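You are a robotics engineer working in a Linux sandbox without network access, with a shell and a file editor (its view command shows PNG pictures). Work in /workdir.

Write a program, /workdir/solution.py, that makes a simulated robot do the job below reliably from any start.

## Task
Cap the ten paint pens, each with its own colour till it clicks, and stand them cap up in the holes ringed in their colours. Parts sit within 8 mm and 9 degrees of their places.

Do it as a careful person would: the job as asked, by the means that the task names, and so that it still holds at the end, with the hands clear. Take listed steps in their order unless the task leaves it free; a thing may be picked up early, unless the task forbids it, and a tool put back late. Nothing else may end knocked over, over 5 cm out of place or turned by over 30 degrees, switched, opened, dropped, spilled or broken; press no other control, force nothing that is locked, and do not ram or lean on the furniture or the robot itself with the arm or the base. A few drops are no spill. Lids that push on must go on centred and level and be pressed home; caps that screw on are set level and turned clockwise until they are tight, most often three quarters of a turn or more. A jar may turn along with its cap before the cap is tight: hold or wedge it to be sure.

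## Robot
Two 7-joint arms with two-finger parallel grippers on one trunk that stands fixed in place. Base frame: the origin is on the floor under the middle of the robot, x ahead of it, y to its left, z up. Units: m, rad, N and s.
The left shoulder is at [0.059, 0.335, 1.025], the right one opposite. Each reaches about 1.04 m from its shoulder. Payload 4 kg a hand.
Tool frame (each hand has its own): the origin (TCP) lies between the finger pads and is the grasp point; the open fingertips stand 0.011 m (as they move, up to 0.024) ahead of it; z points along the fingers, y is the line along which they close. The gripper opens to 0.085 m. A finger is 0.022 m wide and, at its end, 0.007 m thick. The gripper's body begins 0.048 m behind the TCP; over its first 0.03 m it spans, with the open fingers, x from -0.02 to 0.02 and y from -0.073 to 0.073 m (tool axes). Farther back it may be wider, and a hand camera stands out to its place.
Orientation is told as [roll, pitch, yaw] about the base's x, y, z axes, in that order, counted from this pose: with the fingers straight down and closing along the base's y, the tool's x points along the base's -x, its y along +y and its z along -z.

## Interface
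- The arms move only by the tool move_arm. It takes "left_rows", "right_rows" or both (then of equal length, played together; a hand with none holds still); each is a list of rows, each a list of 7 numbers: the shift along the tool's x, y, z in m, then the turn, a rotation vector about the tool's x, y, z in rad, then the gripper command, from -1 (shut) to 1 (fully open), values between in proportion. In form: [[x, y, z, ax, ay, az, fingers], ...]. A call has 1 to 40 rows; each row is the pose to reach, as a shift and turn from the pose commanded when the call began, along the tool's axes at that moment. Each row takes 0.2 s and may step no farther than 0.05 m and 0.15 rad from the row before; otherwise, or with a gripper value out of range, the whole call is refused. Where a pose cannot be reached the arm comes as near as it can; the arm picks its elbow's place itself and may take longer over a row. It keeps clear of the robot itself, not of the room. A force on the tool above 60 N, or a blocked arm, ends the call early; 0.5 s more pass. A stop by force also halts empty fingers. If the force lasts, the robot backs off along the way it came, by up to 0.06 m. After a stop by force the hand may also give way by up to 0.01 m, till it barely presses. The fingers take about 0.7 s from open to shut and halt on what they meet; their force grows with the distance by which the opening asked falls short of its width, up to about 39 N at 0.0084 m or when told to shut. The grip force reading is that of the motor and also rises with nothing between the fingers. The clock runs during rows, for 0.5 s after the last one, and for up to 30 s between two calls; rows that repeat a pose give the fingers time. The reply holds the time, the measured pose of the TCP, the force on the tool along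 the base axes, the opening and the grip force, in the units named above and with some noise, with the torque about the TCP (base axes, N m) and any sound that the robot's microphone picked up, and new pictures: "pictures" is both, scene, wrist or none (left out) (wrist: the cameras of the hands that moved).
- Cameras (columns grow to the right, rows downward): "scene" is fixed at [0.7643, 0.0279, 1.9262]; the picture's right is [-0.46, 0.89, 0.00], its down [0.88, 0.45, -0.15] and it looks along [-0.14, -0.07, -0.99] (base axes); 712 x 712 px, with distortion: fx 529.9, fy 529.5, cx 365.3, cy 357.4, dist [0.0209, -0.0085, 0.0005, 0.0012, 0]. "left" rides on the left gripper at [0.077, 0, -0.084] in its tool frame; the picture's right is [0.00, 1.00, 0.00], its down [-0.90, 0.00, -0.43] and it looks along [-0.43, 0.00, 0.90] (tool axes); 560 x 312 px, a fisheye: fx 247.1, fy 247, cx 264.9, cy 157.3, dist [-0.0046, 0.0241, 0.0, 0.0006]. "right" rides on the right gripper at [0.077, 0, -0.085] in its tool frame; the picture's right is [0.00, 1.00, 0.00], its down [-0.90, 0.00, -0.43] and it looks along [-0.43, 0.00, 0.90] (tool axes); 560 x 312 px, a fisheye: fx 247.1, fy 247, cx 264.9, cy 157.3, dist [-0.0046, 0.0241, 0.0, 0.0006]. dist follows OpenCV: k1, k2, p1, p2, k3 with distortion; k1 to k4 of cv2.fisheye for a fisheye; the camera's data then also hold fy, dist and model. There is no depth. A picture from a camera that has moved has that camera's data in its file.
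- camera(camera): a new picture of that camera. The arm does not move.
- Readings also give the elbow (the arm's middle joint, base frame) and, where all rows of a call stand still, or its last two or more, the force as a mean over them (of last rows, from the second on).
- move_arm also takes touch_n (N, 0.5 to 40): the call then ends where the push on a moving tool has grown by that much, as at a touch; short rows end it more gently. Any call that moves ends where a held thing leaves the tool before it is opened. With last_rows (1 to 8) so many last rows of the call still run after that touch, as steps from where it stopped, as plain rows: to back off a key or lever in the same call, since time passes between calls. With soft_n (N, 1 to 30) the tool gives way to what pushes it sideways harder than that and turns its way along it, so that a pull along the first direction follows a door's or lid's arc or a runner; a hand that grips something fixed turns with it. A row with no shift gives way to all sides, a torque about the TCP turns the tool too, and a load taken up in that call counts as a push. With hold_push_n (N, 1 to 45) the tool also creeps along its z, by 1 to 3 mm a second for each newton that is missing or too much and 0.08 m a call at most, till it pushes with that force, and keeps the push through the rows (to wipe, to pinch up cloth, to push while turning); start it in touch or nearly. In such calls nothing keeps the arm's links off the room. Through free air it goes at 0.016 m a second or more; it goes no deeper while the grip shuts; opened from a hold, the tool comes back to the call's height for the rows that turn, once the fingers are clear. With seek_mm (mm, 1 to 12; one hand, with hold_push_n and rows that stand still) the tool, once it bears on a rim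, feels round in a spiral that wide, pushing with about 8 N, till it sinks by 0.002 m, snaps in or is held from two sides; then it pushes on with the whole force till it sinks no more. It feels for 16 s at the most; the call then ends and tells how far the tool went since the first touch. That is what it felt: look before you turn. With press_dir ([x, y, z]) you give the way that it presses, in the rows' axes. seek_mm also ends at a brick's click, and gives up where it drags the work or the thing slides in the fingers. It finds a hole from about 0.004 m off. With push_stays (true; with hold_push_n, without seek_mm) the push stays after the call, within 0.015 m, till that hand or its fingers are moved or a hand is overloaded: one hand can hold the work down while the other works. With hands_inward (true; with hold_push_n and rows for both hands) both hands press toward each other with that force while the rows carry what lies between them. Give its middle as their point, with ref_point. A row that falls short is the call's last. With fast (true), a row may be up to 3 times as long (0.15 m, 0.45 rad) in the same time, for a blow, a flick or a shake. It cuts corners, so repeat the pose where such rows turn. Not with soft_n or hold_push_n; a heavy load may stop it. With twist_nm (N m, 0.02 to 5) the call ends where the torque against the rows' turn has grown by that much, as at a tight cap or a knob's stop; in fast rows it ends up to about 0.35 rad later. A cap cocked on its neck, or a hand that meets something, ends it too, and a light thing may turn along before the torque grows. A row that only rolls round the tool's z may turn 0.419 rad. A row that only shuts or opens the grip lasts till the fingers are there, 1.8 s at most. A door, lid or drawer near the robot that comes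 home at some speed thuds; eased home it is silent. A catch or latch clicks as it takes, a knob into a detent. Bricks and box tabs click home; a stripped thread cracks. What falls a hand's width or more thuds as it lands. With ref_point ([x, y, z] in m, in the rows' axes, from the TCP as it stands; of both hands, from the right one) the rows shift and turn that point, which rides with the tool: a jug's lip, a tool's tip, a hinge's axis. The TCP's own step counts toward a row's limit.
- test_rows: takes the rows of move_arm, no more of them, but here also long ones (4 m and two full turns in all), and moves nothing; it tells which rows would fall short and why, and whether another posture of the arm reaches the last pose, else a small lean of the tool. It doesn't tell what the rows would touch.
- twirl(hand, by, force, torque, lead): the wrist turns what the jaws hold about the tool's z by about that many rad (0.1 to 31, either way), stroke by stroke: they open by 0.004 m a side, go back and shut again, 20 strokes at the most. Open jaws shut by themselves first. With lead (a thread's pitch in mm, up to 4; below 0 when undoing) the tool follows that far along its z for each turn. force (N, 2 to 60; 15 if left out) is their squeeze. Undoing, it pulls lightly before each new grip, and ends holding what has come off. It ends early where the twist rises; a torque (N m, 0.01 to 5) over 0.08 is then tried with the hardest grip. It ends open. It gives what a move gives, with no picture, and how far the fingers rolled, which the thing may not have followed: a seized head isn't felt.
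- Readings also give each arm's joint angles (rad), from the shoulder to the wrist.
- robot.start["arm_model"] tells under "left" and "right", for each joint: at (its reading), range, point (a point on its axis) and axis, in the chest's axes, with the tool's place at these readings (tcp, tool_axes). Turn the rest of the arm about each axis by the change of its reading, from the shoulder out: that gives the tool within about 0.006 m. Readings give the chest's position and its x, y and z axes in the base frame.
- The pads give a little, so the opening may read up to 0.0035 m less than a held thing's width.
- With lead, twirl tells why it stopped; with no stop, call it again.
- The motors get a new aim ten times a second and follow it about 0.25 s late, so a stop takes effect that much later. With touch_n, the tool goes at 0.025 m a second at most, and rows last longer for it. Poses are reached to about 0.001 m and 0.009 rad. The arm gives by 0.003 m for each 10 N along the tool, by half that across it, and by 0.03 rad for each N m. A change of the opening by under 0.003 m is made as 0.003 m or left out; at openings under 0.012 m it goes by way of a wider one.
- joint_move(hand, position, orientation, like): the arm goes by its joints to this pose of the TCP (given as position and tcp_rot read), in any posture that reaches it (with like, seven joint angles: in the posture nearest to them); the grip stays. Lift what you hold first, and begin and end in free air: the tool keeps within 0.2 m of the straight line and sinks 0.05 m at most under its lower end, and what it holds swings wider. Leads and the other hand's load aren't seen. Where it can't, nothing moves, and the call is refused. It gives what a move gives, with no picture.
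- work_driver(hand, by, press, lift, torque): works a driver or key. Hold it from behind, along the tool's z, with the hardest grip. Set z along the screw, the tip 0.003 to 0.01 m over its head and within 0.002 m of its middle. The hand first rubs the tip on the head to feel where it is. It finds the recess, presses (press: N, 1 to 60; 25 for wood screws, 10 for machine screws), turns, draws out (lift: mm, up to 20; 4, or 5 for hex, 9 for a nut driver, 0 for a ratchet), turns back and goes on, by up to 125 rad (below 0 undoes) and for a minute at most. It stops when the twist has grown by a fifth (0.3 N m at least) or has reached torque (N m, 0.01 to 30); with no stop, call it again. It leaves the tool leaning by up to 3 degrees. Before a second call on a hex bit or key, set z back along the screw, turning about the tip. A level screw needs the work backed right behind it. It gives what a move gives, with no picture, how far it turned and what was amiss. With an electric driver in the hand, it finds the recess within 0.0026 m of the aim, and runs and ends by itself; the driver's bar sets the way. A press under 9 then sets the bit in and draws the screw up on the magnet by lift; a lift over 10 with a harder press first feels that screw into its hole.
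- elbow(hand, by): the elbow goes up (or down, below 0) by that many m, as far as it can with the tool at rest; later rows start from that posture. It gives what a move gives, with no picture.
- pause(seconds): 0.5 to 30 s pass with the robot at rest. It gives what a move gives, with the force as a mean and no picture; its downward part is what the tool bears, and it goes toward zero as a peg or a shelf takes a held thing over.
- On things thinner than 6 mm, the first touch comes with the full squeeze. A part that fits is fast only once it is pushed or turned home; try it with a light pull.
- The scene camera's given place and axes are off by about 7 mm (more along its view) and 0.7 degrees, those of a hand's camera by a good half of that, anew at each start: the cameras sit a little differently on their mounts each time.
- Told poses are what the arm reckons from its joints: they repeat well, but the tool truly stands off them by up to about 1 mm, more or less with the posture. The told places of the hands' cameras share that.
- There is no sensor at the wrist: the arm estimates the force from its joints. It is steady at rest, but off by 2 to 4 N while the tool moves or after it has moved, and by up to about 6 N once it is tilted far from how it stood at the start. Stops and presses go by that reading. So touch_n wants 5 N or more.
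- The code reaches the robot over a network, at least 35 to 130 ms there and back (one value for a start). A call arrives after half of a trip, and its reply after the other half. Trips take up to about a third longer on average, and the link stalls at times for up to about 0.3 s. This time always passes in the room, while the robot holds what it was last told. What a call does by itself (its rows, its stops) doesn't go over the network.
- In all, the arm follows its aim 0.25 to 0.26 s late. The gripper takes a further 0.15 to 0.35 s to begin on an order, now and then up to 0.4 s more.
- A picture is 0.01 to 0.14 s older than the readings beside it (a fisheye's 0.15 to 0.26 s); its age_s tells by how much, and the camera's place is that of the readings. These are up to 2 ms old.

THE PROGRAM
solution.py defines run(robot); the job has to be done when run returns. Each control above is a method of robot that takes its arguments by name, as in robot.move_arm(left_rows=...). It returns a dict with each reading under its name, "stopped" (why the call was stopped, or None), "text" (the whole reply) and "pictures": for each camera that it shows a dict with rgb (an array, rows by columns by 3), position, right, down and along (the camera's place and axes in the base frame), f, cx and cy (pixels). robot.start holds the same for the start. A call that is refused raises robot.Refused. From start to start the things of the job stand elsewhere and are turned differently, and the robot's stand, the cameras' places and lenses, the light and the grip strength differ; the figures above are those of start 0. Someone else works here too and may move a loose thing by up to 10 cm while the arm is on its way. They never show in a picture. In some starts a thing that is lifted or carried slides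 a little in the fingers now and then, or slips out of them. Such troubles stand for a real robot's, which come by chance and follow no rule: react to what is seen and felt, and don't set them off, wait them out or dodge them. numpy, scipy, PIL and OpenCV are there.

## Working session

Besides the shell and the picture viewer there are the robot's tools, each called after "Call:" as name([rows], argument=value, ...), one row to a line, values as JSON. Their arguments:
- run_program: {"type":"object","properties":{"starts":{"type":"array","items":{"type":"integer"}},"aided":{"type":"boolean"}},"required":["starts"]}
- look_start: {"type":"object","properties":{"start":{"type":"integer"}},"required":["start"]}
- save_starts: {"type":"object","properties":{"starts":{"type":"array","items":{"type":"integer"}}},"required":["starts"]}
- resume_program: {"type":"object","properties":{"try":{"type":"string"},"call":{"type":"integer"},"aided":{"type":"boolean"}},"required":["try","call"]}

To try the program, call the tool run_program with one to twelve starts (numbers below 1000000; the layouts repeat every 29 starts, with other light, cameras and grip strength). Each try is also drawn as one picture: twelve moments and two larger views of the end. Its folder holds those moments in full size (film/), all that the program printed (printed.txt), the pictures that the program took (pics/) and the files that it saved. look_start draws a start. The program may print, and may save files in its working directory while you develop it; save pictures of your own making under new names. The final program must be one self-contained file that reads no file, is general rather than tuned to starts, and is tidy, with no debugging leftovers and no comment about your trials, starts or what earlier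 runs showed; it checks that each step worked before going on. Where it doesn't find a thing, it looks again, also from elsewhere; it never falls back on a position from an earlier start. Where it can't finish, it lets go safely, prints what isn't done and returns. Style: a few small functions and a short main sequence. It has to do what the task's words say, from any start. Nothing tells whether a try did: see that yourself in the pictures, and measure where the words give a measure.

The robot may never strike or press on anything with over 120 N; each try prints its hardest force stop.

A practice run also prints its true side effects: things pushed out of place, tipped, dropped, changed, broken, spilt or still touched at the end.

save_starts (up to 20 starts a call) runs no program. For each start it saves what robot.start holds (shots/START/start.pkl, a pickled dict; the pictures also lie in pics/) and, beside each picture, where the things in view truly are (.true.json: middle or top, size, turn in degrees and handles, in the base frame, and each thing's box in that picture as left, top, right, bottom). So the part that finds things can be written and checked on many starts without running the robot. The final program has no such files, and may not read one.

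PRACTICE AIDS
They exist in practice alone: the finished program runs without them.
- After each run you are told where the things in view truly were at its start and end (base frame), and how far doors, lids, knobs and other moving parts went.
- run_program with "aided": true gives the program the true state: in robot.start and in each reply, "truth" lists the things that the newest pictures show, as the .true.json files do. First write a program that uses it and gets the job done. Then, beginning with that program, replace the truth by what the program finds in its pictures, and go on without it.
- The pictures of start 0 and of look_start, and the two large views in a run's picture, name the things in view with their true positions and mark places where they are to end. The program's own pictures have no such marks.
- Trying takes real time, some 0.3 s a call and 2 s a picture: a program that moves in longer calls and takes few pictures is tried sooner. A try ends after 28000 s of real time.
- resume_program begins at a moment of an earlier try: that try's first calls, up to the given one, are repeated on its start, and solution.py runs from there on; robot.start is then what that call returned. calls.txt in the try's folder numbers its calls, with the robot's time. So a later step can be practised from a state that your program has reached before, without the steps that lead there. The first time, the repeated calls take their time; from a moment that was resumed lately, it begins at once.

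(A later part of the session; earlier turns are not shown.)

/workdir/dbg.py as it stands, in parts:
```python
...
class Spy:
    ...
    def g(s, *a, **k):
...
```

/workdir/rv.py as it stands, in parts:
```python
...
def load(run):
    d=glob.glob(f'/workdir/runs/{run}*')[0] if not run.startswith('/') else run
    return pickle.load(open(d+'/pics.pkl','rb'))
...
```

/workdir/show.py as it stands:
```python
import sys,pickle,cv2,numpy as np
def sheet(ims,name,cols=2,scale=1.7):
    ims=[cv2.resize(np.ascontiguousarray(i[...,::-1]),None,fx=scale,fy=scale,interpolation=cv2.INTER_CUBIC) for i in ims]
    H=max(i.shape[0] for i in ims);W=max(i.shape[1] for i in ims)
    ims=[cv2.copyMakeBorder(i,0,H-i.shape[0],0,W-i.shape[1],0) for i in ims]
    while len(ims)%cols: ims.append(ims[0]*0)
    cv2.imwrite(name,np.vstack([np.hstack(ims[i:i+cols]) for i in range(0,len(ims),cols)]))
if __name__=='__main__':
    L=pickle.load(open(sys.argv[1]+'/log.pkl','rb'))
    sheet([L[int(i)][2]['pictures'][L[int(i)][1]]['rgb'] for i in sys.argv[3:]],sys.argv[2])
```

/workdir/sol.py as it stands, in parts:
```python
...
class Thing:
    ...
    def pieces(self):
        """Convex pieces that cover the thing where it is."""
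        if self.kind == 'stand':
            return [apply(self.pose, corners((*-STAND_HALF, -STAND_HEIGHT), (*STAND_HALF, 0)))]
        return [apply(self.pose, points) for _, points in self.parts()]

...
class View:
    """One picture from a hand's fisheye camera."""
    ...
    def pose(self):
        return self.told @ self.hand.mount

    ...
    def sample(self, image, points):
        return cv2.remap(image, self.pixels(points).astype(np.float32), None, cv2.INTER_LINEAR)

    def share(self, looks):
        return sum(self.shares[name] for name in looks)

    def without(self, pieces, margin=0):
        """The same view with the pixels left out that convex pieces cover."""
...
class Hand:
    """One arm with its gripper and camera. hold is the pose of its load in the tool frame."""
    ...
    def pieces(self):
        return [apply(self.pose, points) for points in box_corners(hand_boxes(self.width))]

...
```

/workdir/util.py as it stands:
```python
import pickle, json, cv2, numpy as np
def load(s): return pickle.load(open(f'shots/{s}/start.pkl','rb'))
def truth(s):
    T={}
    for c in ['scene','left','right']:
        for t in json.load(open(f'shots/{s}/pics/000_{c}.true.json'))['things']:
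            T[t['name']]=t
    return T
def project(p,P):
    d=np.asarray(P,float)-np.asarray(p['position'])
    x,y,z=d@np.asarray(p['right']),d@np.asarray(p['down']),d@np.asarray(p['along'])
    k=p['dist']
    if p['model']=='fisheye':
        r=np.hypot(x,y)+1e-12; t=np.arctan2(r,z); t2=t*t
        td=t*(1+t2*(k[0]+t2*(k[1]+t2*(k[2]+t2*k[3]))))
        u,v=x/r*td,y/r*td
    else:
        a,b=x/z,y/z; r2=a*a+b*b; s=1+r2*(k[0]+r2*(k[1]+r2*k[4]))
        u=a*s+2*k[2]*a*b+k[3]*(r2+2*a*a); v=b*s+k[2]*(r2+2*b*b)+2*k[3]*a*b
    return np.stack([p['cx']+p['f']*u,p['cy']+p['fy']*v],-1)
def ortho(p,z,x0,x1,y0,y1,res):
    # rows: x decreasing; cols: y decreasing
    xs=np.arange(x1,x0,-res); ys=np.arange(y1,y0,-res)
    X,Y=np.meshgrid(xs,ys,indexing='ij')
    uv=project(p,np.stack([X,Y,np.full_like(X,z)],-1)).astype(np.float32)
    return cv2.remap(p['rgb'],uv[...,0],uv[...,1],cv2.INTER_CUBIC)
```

View /workdir/v/a.png

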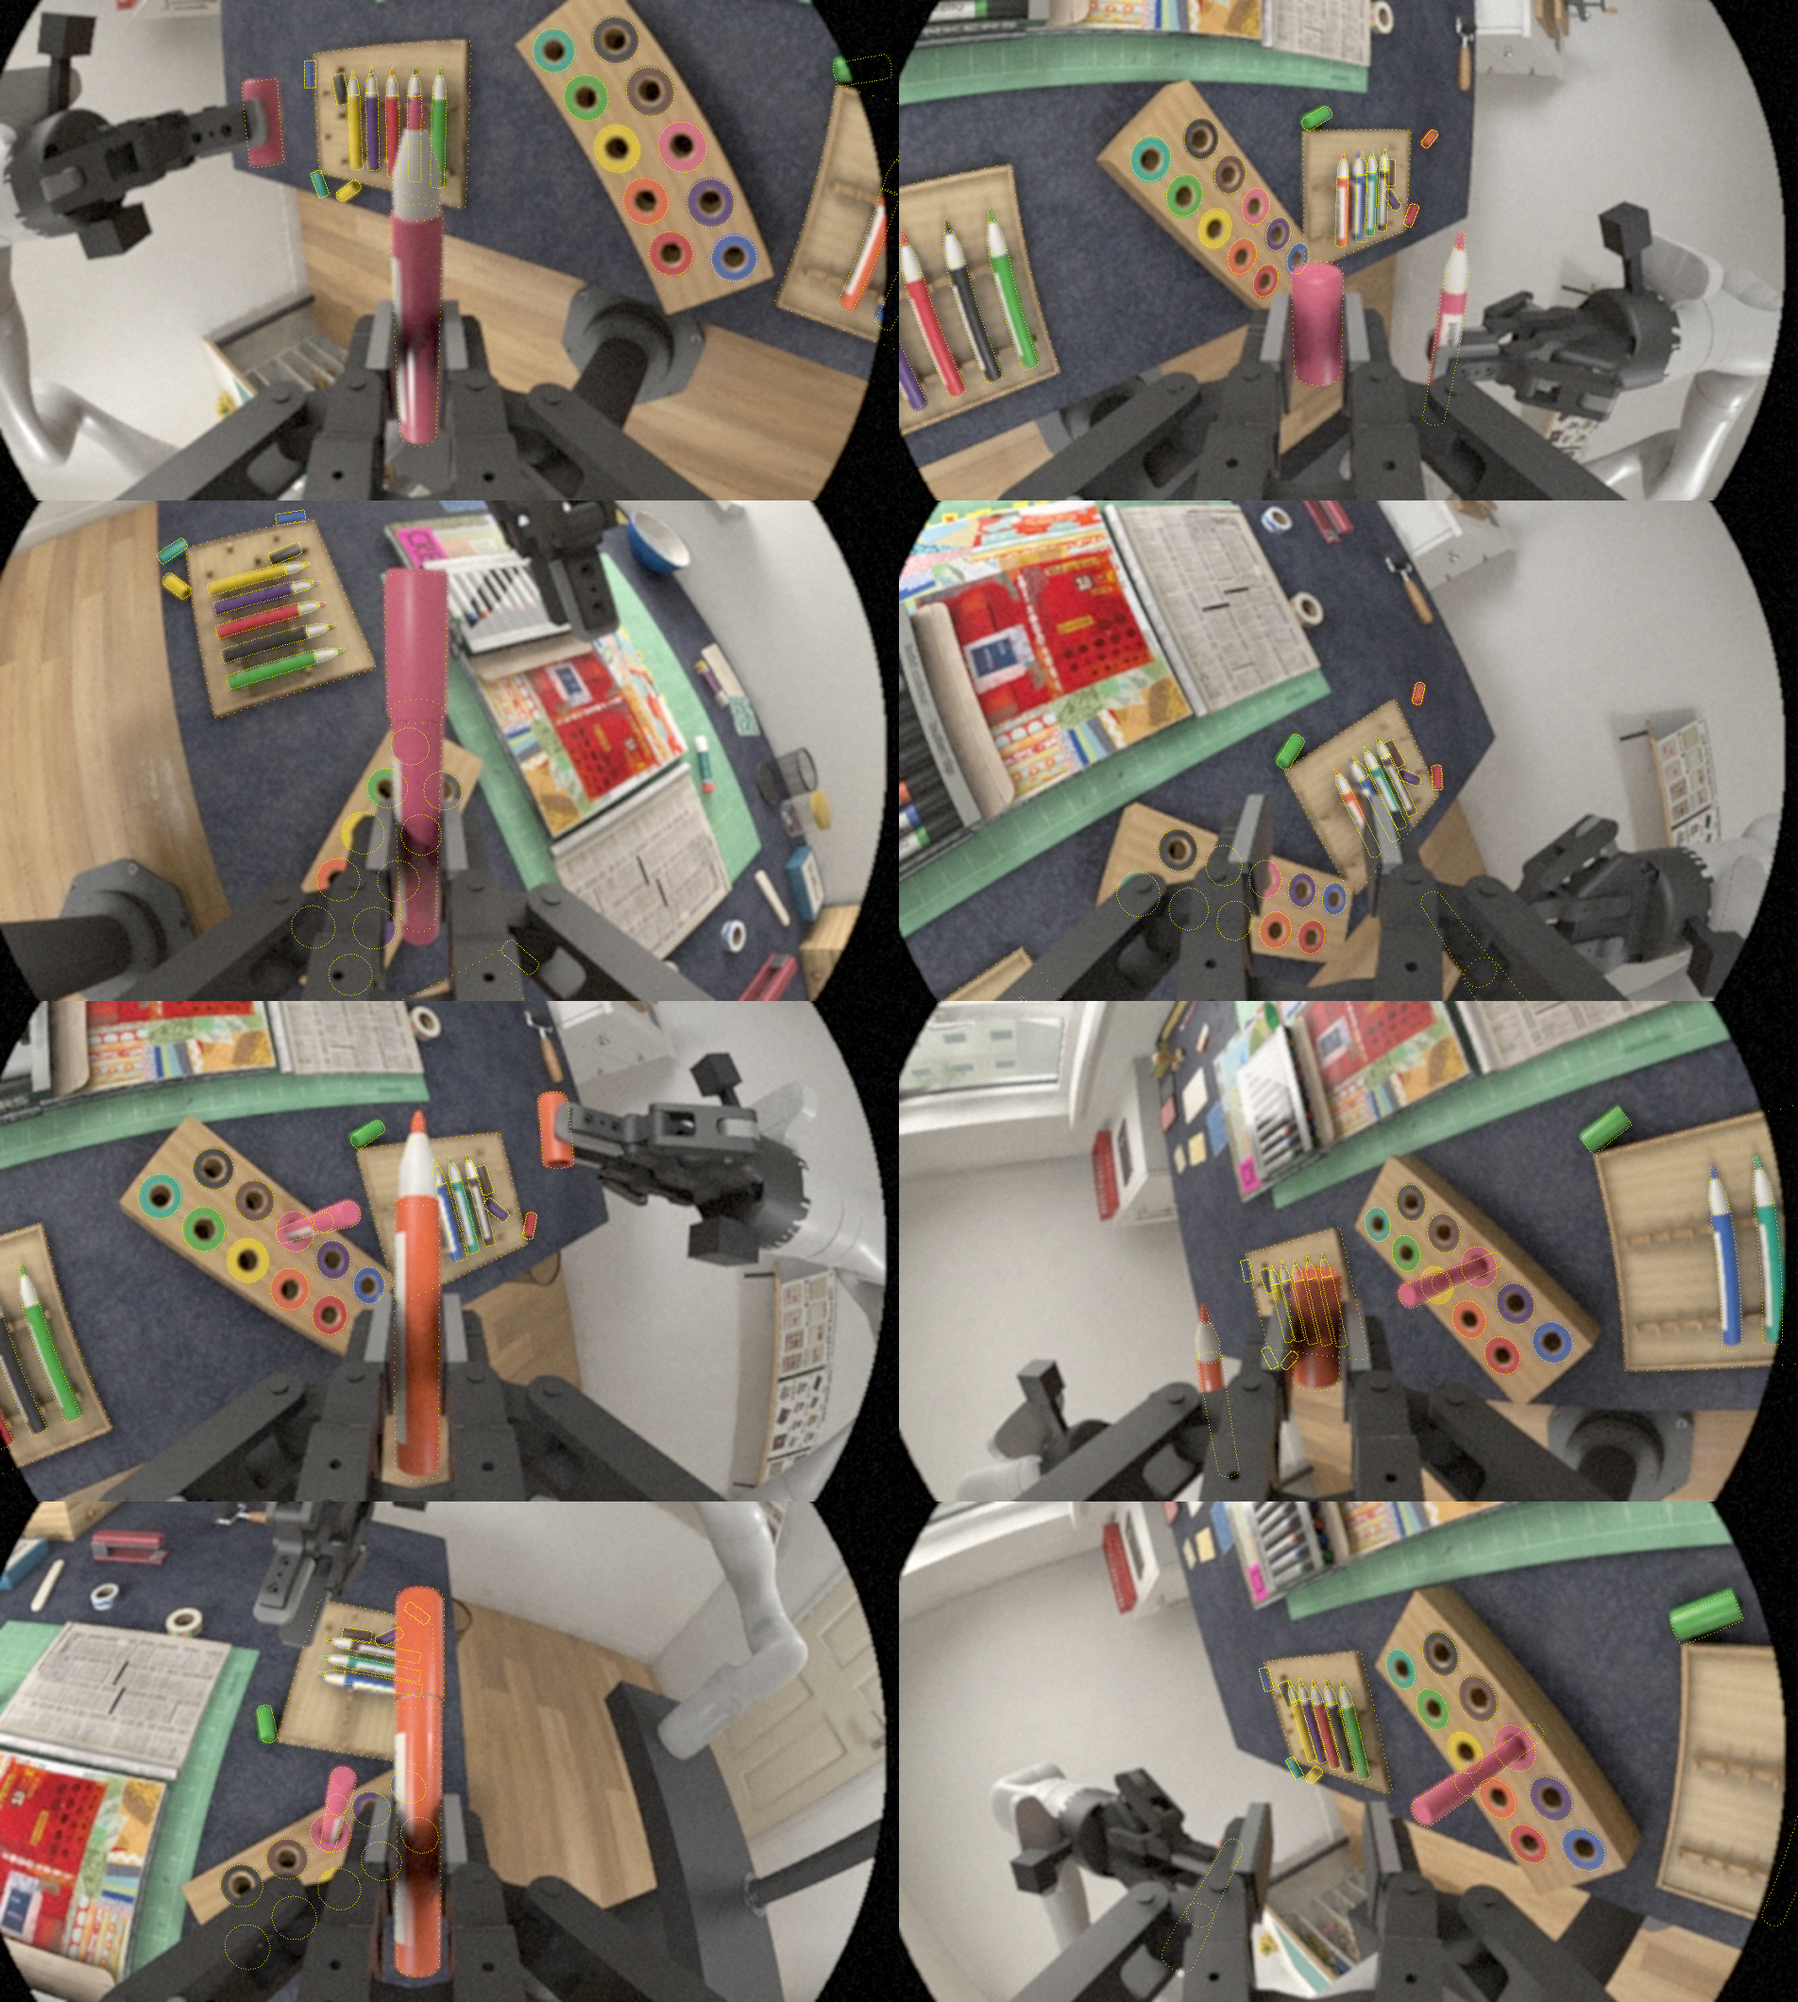

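```bash
cd /workdir && cat > t40.py <<'E'
from rv import *
import util
ims=[]
for n in range(29):
    st=util.load(n); T=util.truth(n)
    hs=[S.Hand(h,st) for h in('left','right')]
    vs=[S.View(st['pictures'][h.name],h).without([p for g in hs for p in g.pieces()]) for h in hs]
    xs=np.arange(.4,1.0,.003); ys=np.arange(-.75,.75,.003)
    grid=np.stack(np.meshgrid(xs,ys,[.76],indexing='ij'),-1)[:,:,0]
    w=[v.sample(v.open,grid)/np.linalg.norm(grid-v.pose[:3,3],axis=-1)**4 for v in vs]
    c=sum(a*v.sample(v.share(('cloth',)),grid) for a,v in zip(w,vs))/(sum(w)+1)
    prof=c[:,abs(ys)<.55].mean(1)
    e=xs[np.argmax(np.convolve(prof,np.r_[np.ones(8),-np.ones(8)],'same')[8:-100])+8]
    px=[t['centre'][0] for k,t in T.items() if 'paint' in k]; cx=[t['centre'][0] for k,t in T.items() if 'cap' in k]; cy=[t['centre'][1] for k,t in T.items() if 'cap' in k]
    s=T['pen stand']
    print(n,'edge %.3f pens %.3f %.3f caps %.3f %.3f y %.2f stand %.3f %.2f'%(e,min(px)-e,max(px)-e,min(cx)-e,max(cx)-e,np.abs(cy).max(),s['centre'][0]-e,s['centre'][1]),(prof[:90:8]*100).astype(int))
E
python3 t40.py; cat shots/0/pics/000_scene.true.json | head -c 600
```

```text
0 edge 0.541 pens 0.132 0.132 caps 0.024 0.242 y 0.51 stand 0.148 -0.03 [ 0  0  0  0  0  0 95 87 38 33 35 31]
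1 edge 0.442 pens 0.131 0.144 caps 0.029 0.269 y 0.44 stand 0.201 -0.06 [ 0  0 91 87 54 48 48 45 34 24 24 24]
2 edge 0.532 pens 0.141 0.141 caps 0.036 0.244 y 0.48 stand 0.174 -0.01 [ 0  0  0  0  0  0 95 81 41 36 34 33]
3 edge 0.442 pens 0.109 0.131 caps 0.034 0.267 y 0.43 stand 0.176 -0.01 [ 0  0 96 65 40 38 37 36 36 35 35 55]
4 edge 0.487 pens 0.117 0.153 caps 0.038 0.230 y 0.49 stand 0.149 -0.04 [ 0  0  0  0 84 58 47 35 33 32 35 35]
5 edge 0.484 pens 0.139 0.149 caps 0.099 0.164 y 0.44 stand 0.149 -0.00 [ 0  0  0  0 95 85 41 34 29 25 21 23]
6 edge 0.439 pens 0.134 0.150 caps 0.034 0.233 y 0.41 stand 0.170 -0.04 [ 0  0 96 86 48 42 37 30 25 22 22 27]
7 edge 0.490 pens 0.133 0.133 caps 0.022 0.261 y 0.49 stand 0.207 -0.04 [ 0  0  0  0 94 81 47 45 44 45 33 22]
8 edge 0.481 pens 0.142 0.142 caps 0.045 0.271 y 0.41 stand 0.147 -0.07 [ 0  0  0  0 91 73 37 36 35 34 34 33]
9 edge 0.442 pens 0.131 0.146 caps 0.026 0.164 y 0.48 stand 0.135 0.05 [ 0  0 91 68 51 37 36 36 34 34 35 35]
10 edge 0.583 pens 0.140 0.167 caps 0.019 0.220 y 0.51 stand 0.202 0.05 [ 0  0  0  0  0  0  0  0 83 85 56 49]
11 edge 0.490 pens 0.111 0.139 caps 0.071 0.253 y 0.50 stand 0.159 0.16 [ 0  0  0  0 95 82 41 35 32 30 34 32]
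12 edge 0.487 pens 0.136 0.136 caps 0.074 0.237 y 0.48 stand 0.168 0.08 [ 0  0  0  0 95 85 32 33 32 33 32 32]
13 edge 0.439 pens 0.134 0.164 caps 0.029 0.245 y 0.33 stand 0.188 0.11 [ 0  0 96 91 59 47 45 34 26 23 18 20]
14 edge 0.535 pens 0.138 0.154 caps 0.043 0.216 y 0.45 stand 0.157 0.04 [ 0  0  0  0  0  0 95 88 46 38 31 24]
15 edge 0.538 pens 0.135 0.135 caps 0.025 0.208 y 0.36 stand 0.168 0.06 [ 0  0  0  0  0  0 92 79 38 34 33 32]
16 edge 0.538 pens 0.132 0.144 caps 0.028 0.255 y 0.48 stand 0.154 -0.05 [ 0  0  0  0  0  0 95 78 37 35 33 31]
17 edge 0.580 pens 0.123 0.169 caps 0.036 0.200 y 0.44 stand 0.146 0.05 [ 0  0  0  0  0  0  0  0 88 56 48 36]
18 edge 0.493 pens 0.132 0.162 caps 0.044 0.215 y 0.48 stand 0.146 -0.04 [ 0  0  0  0 95 92 73 39 34 31 27 27]
19 edge 0.538 pens 0.116 0.155 caps 0.039 0.234 y 0.42 stand 0.179 0.00 [ 0  0  0  0  0  0 91 71 68 46 45 34]
20 edge 0.436 pens 0.137 0.137 caps 0.039 0.243 y 0.48 stand 0.144 -0.06 [ 0  0 95 87 45 34 22 21 22 21 20 37]
21 edge 0.493 pens 0.130 0.130 caps 0.031 0.233 y 0.52 stand 0.202 0.05 [ 0  0  0  0 84 89 47 48 47 44 35 18]
22 edge 0.490 pens 0.111 0.133 caps 0.028 0.130 y 0.41 stand 0.157 0.05 [ 0  0  0  0 97 59 36 35 34 34 36 36]
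23 edge 0.532 pens 0.141 0.161 caps 0.042 0.242 y 0.55 stand 0.163 -0.09 [ 0  0  0  0  0  0 95 87 62 48 31 23]
24 edge 0.583 pens 0.120 0.140 caps 0.065 0.244 y 0.48 stand 0.173 0.04 [ 0  0  0  0  0  0  0  0 90 88 37 33]
25 edge 0.580 pens 0.143 0.160 caps 0.038 0.233 y 0.53 stand 0.146 -0.17 [ 0  0  0  0  0  0  0  1 89 73 48 29]
26 edge 0.442 pens 0.131 0.152 caps 0.031 0.248 y 0.43 stand 0.141 -0.02 [ 0  0 95 85 47 36 32 35 34 33 32 32]
27 edge 0.487 pens 0.131 0.139 caps 0.007 0.235 y 0.41 stand 0.169 0.06 [ 0  0  0  0 90 80 43 40 35 33 30 27]
28 edge 0.535 pens 0.138 0.167 caps 0.104 0.210 y 0.53 stand 0.160 -0.01 [ 0  0  0  0  0  0 96 95 67 39 33 26]
{"time_s": 0.0, "things": [{"name": "pen stand", "centre": [0.689, -0.026, 0.781], "size": [0.256, 0.094, 0.042], "yaw": 40.0, "tilt": 0, "foot_top_z": [0.76, 0.802], "box": [324, 328, 392, 455]}, {"name": "red paint pen", "centre": [0.673, 0.255, 0.781], "size": [0.015, 0.015, 0.128], "yaw": -90.0, "tilt": 90, "foot_top_z": [0.773, 0.788], "box": [465, 417, 494, 473]}, {"name": "orange paint pen", "centre": [0.673, -0.221, 0.781], "size": [0.015, 0.015, 0.128], "yaw": -90.0, "tilt": 90, "foot_top_z": [0.773, 0.788], "box": [267, 316, 298, 370]}, {"name": "yellow paint pen", "centre": [0.673, 
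```

```bash
cd /workdir && for r in 010_start0 010_start13 010_start11; do grep -A12 "PRESS_CAP" runs/$r/log.txt | grep -E "touch_n|snap|SETB" | sed 's/q\[[^]]*\]//g; s/  */ /g' | cut -c1-220; done; for r in 010_start0 010_start13 ; do grep -A14 "STAND_PEN" runs/$r/log.txt | grep -E "touch_n|SETB" | sed 's/q\[[^]]*\]//g; s/  */ /g' | cut -c1-200; done; head -5 runs/010_start0/calls.txt; tail -3 runs/010_start0/calls.txt; tail -1 runs/010_start0/log.txt
```

```text
 159 77.4 c41 p20 mv 1 {'touch_n': 9} l* p[ 710.1 16.9 1039.9] w16.8 F[ 5.5 -0.2 1.7] r p[ 645.7 -8.1 1041.1] w14.8 F[0.3 2. 0.6] 
 164 79.6 c42 p20 mv 8 snap l* p[ 707.6 16.4 1040.4] w16.8 F[ 4.1 -1. 2.1] 
 277 136.2 c81 p32 mv 1 {'touch_n': 9} stopped in row 1 (right hand): the force on the tool changed by as much as was asked; the commanded pose now lies on the row's line, as far along as the tool got l p[ 701.9 27.4 106
 279 137.1 c82 p32 SETBACK the orange cap did not click; it touched 35 mm short
 299 146.4 c87 p34 mv 1 {'touch_n': 9} l p[ 644.1 22.2 1041.6] w14.8 F[1.1 2.1 1.1] r* p[ 703.6 -24.8 1045.4] w16.8 F[4.5 0.7 1.8] 
 304 148.6 c88 p34 mv 8 snap r* p[ 702.3 -24.1 1045.6] w16.8 F[2.1 0.7 1.9] 
 409 201.9 c127 p46 mv 1 {'touch_n': 9} l p[ 647.1 10.5 1037.1] w14.8 F[2.2 1.5 0.5] r* p[ 705.4 -14.6 1054. ] w16.8 F[3.2 1.9 1.1] 
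 414 204.1 c128 p46 mv 8 snap r* p[ 703.5 -14.3 1052.3] w16.8 F[1.2 1.6 0.5] 
 157 78.2 c33 p15 mv 1 {'touch_n': 9} l p[ 607.8 34.6 1023.6] w15.1 F[-0.8 1.1 0.1] r* p[ 601.6 -47.6 1059.4] w16.8 F[ 0.1 -1.3 -0.6] 
 160 80.5 c34 p15 mv 8 snap r* p[ 602. -46. 1057.9] w16.5 F[ 2.6 -0.8 0.3] 
 267 134.5 c73 p27 mv 1 {'touch_n': 9} l* p[ 648.2 16.7 1042.4] w16.5 F[-0.2 -1.8 -0.2] r p[ 577.8 -9. 1041.8] w15.1 F[0.5 1.6 0.8] 
 272 136.7 c74 p27 mv 8 snap l* p[ 644.8 15.5 1042.7] w16.5 F[-2.5 -2.5 2.2] 
 376 192.4 c113 p39 mv 1 {'touch_n': 9} l* p[ 644.2 15.2 1045.2] w16.5 F[-0.1 1.2 -1. ] r p[ 577.9 -9.5 1040.9] w15.1 F[1.3 0.2 0.7] 
 380 194.6 c114 p39 mv 8 snap l* p[ 640.7 14.1 1045. ] w16.0 F[-1.8 -0.9 -0.1] 
 159 79.0 c33 p15 mv 1 {'touch_n': 9} stopped in row 1 (right hand): the force on the tool changed by as much as was asked; the commanded pose now lies on the row's line, as far along as the tool got l p[ 680.5 3.3 1055.
 161 79.9 c34 p15 SETBACK the green cap did not click; it touched 35 mm short
 181 89.8 c39 p17 mv 1 {'touch_n': 9} l p[ 615.9 9.6 1034.1] w14.8 F[-2.6 -4.3 -2.2] r* p[ 680.3 -15.8 1049.5] w16.8 F[1.1 2.2 2.7] 
 185 92.0 c40 p17 mv 8 snap r* p[ 678. -15.5 1049.3] w16.8 F[-1.8 4.4 0.6] 
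 210 102.4 c60 p26 mv 2 {'touch_n': 7} stopped in row 2 (left hand): the force on the tool changed by as much as was asked; the commanded pose now lies on the row's line, as far along as the tool got 
 355 172.4 c106 p40 mv 2 {'touch_n': 7} stopped in row 2 (right hand): the force on the tool changed by as much as was asked; the commanded pose now lies on the row's line, as far along as the tool go
 461 227.2 c146 p52 mv 2 {'touch_n': 7} stopped in row 2 (right hand): the force on the tool changed by as much as was asked; the commanded pose now lies on the row's line, as far along as the tool go
 204 102.8 c52 p21 mv 2 {'touch_n': 7} stopped in row 2 (right hand): the force on the tool changed by as much as was asked; the commanded pose now lies on the row's line, as far along as the tool got
 319 160.1 c92 p33 mv 2 {'touch_n': 7} stopped in row 2 (left hand): the force on the tool changed by as much as was asked; the commanded pose now lies on the row's line, as far along as the tool got 
 433 218.0 c132 p45 mv 2 {'touch_n': 7} stopped in row 2 (left hand): the force on the tool changed by as much as was asked; the commanded pose now lies on the row's line, as far along as the tool got
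1 5.4 s move_arm
2 5.5 s camera
3 5.7 s camera
4 7.6 s move_arm
5 7.7 s camera
147 228.4 s move_arm
148 229.6 s move_arm
149 229.7 s camera
  466  229.6 c149 p53 END
```

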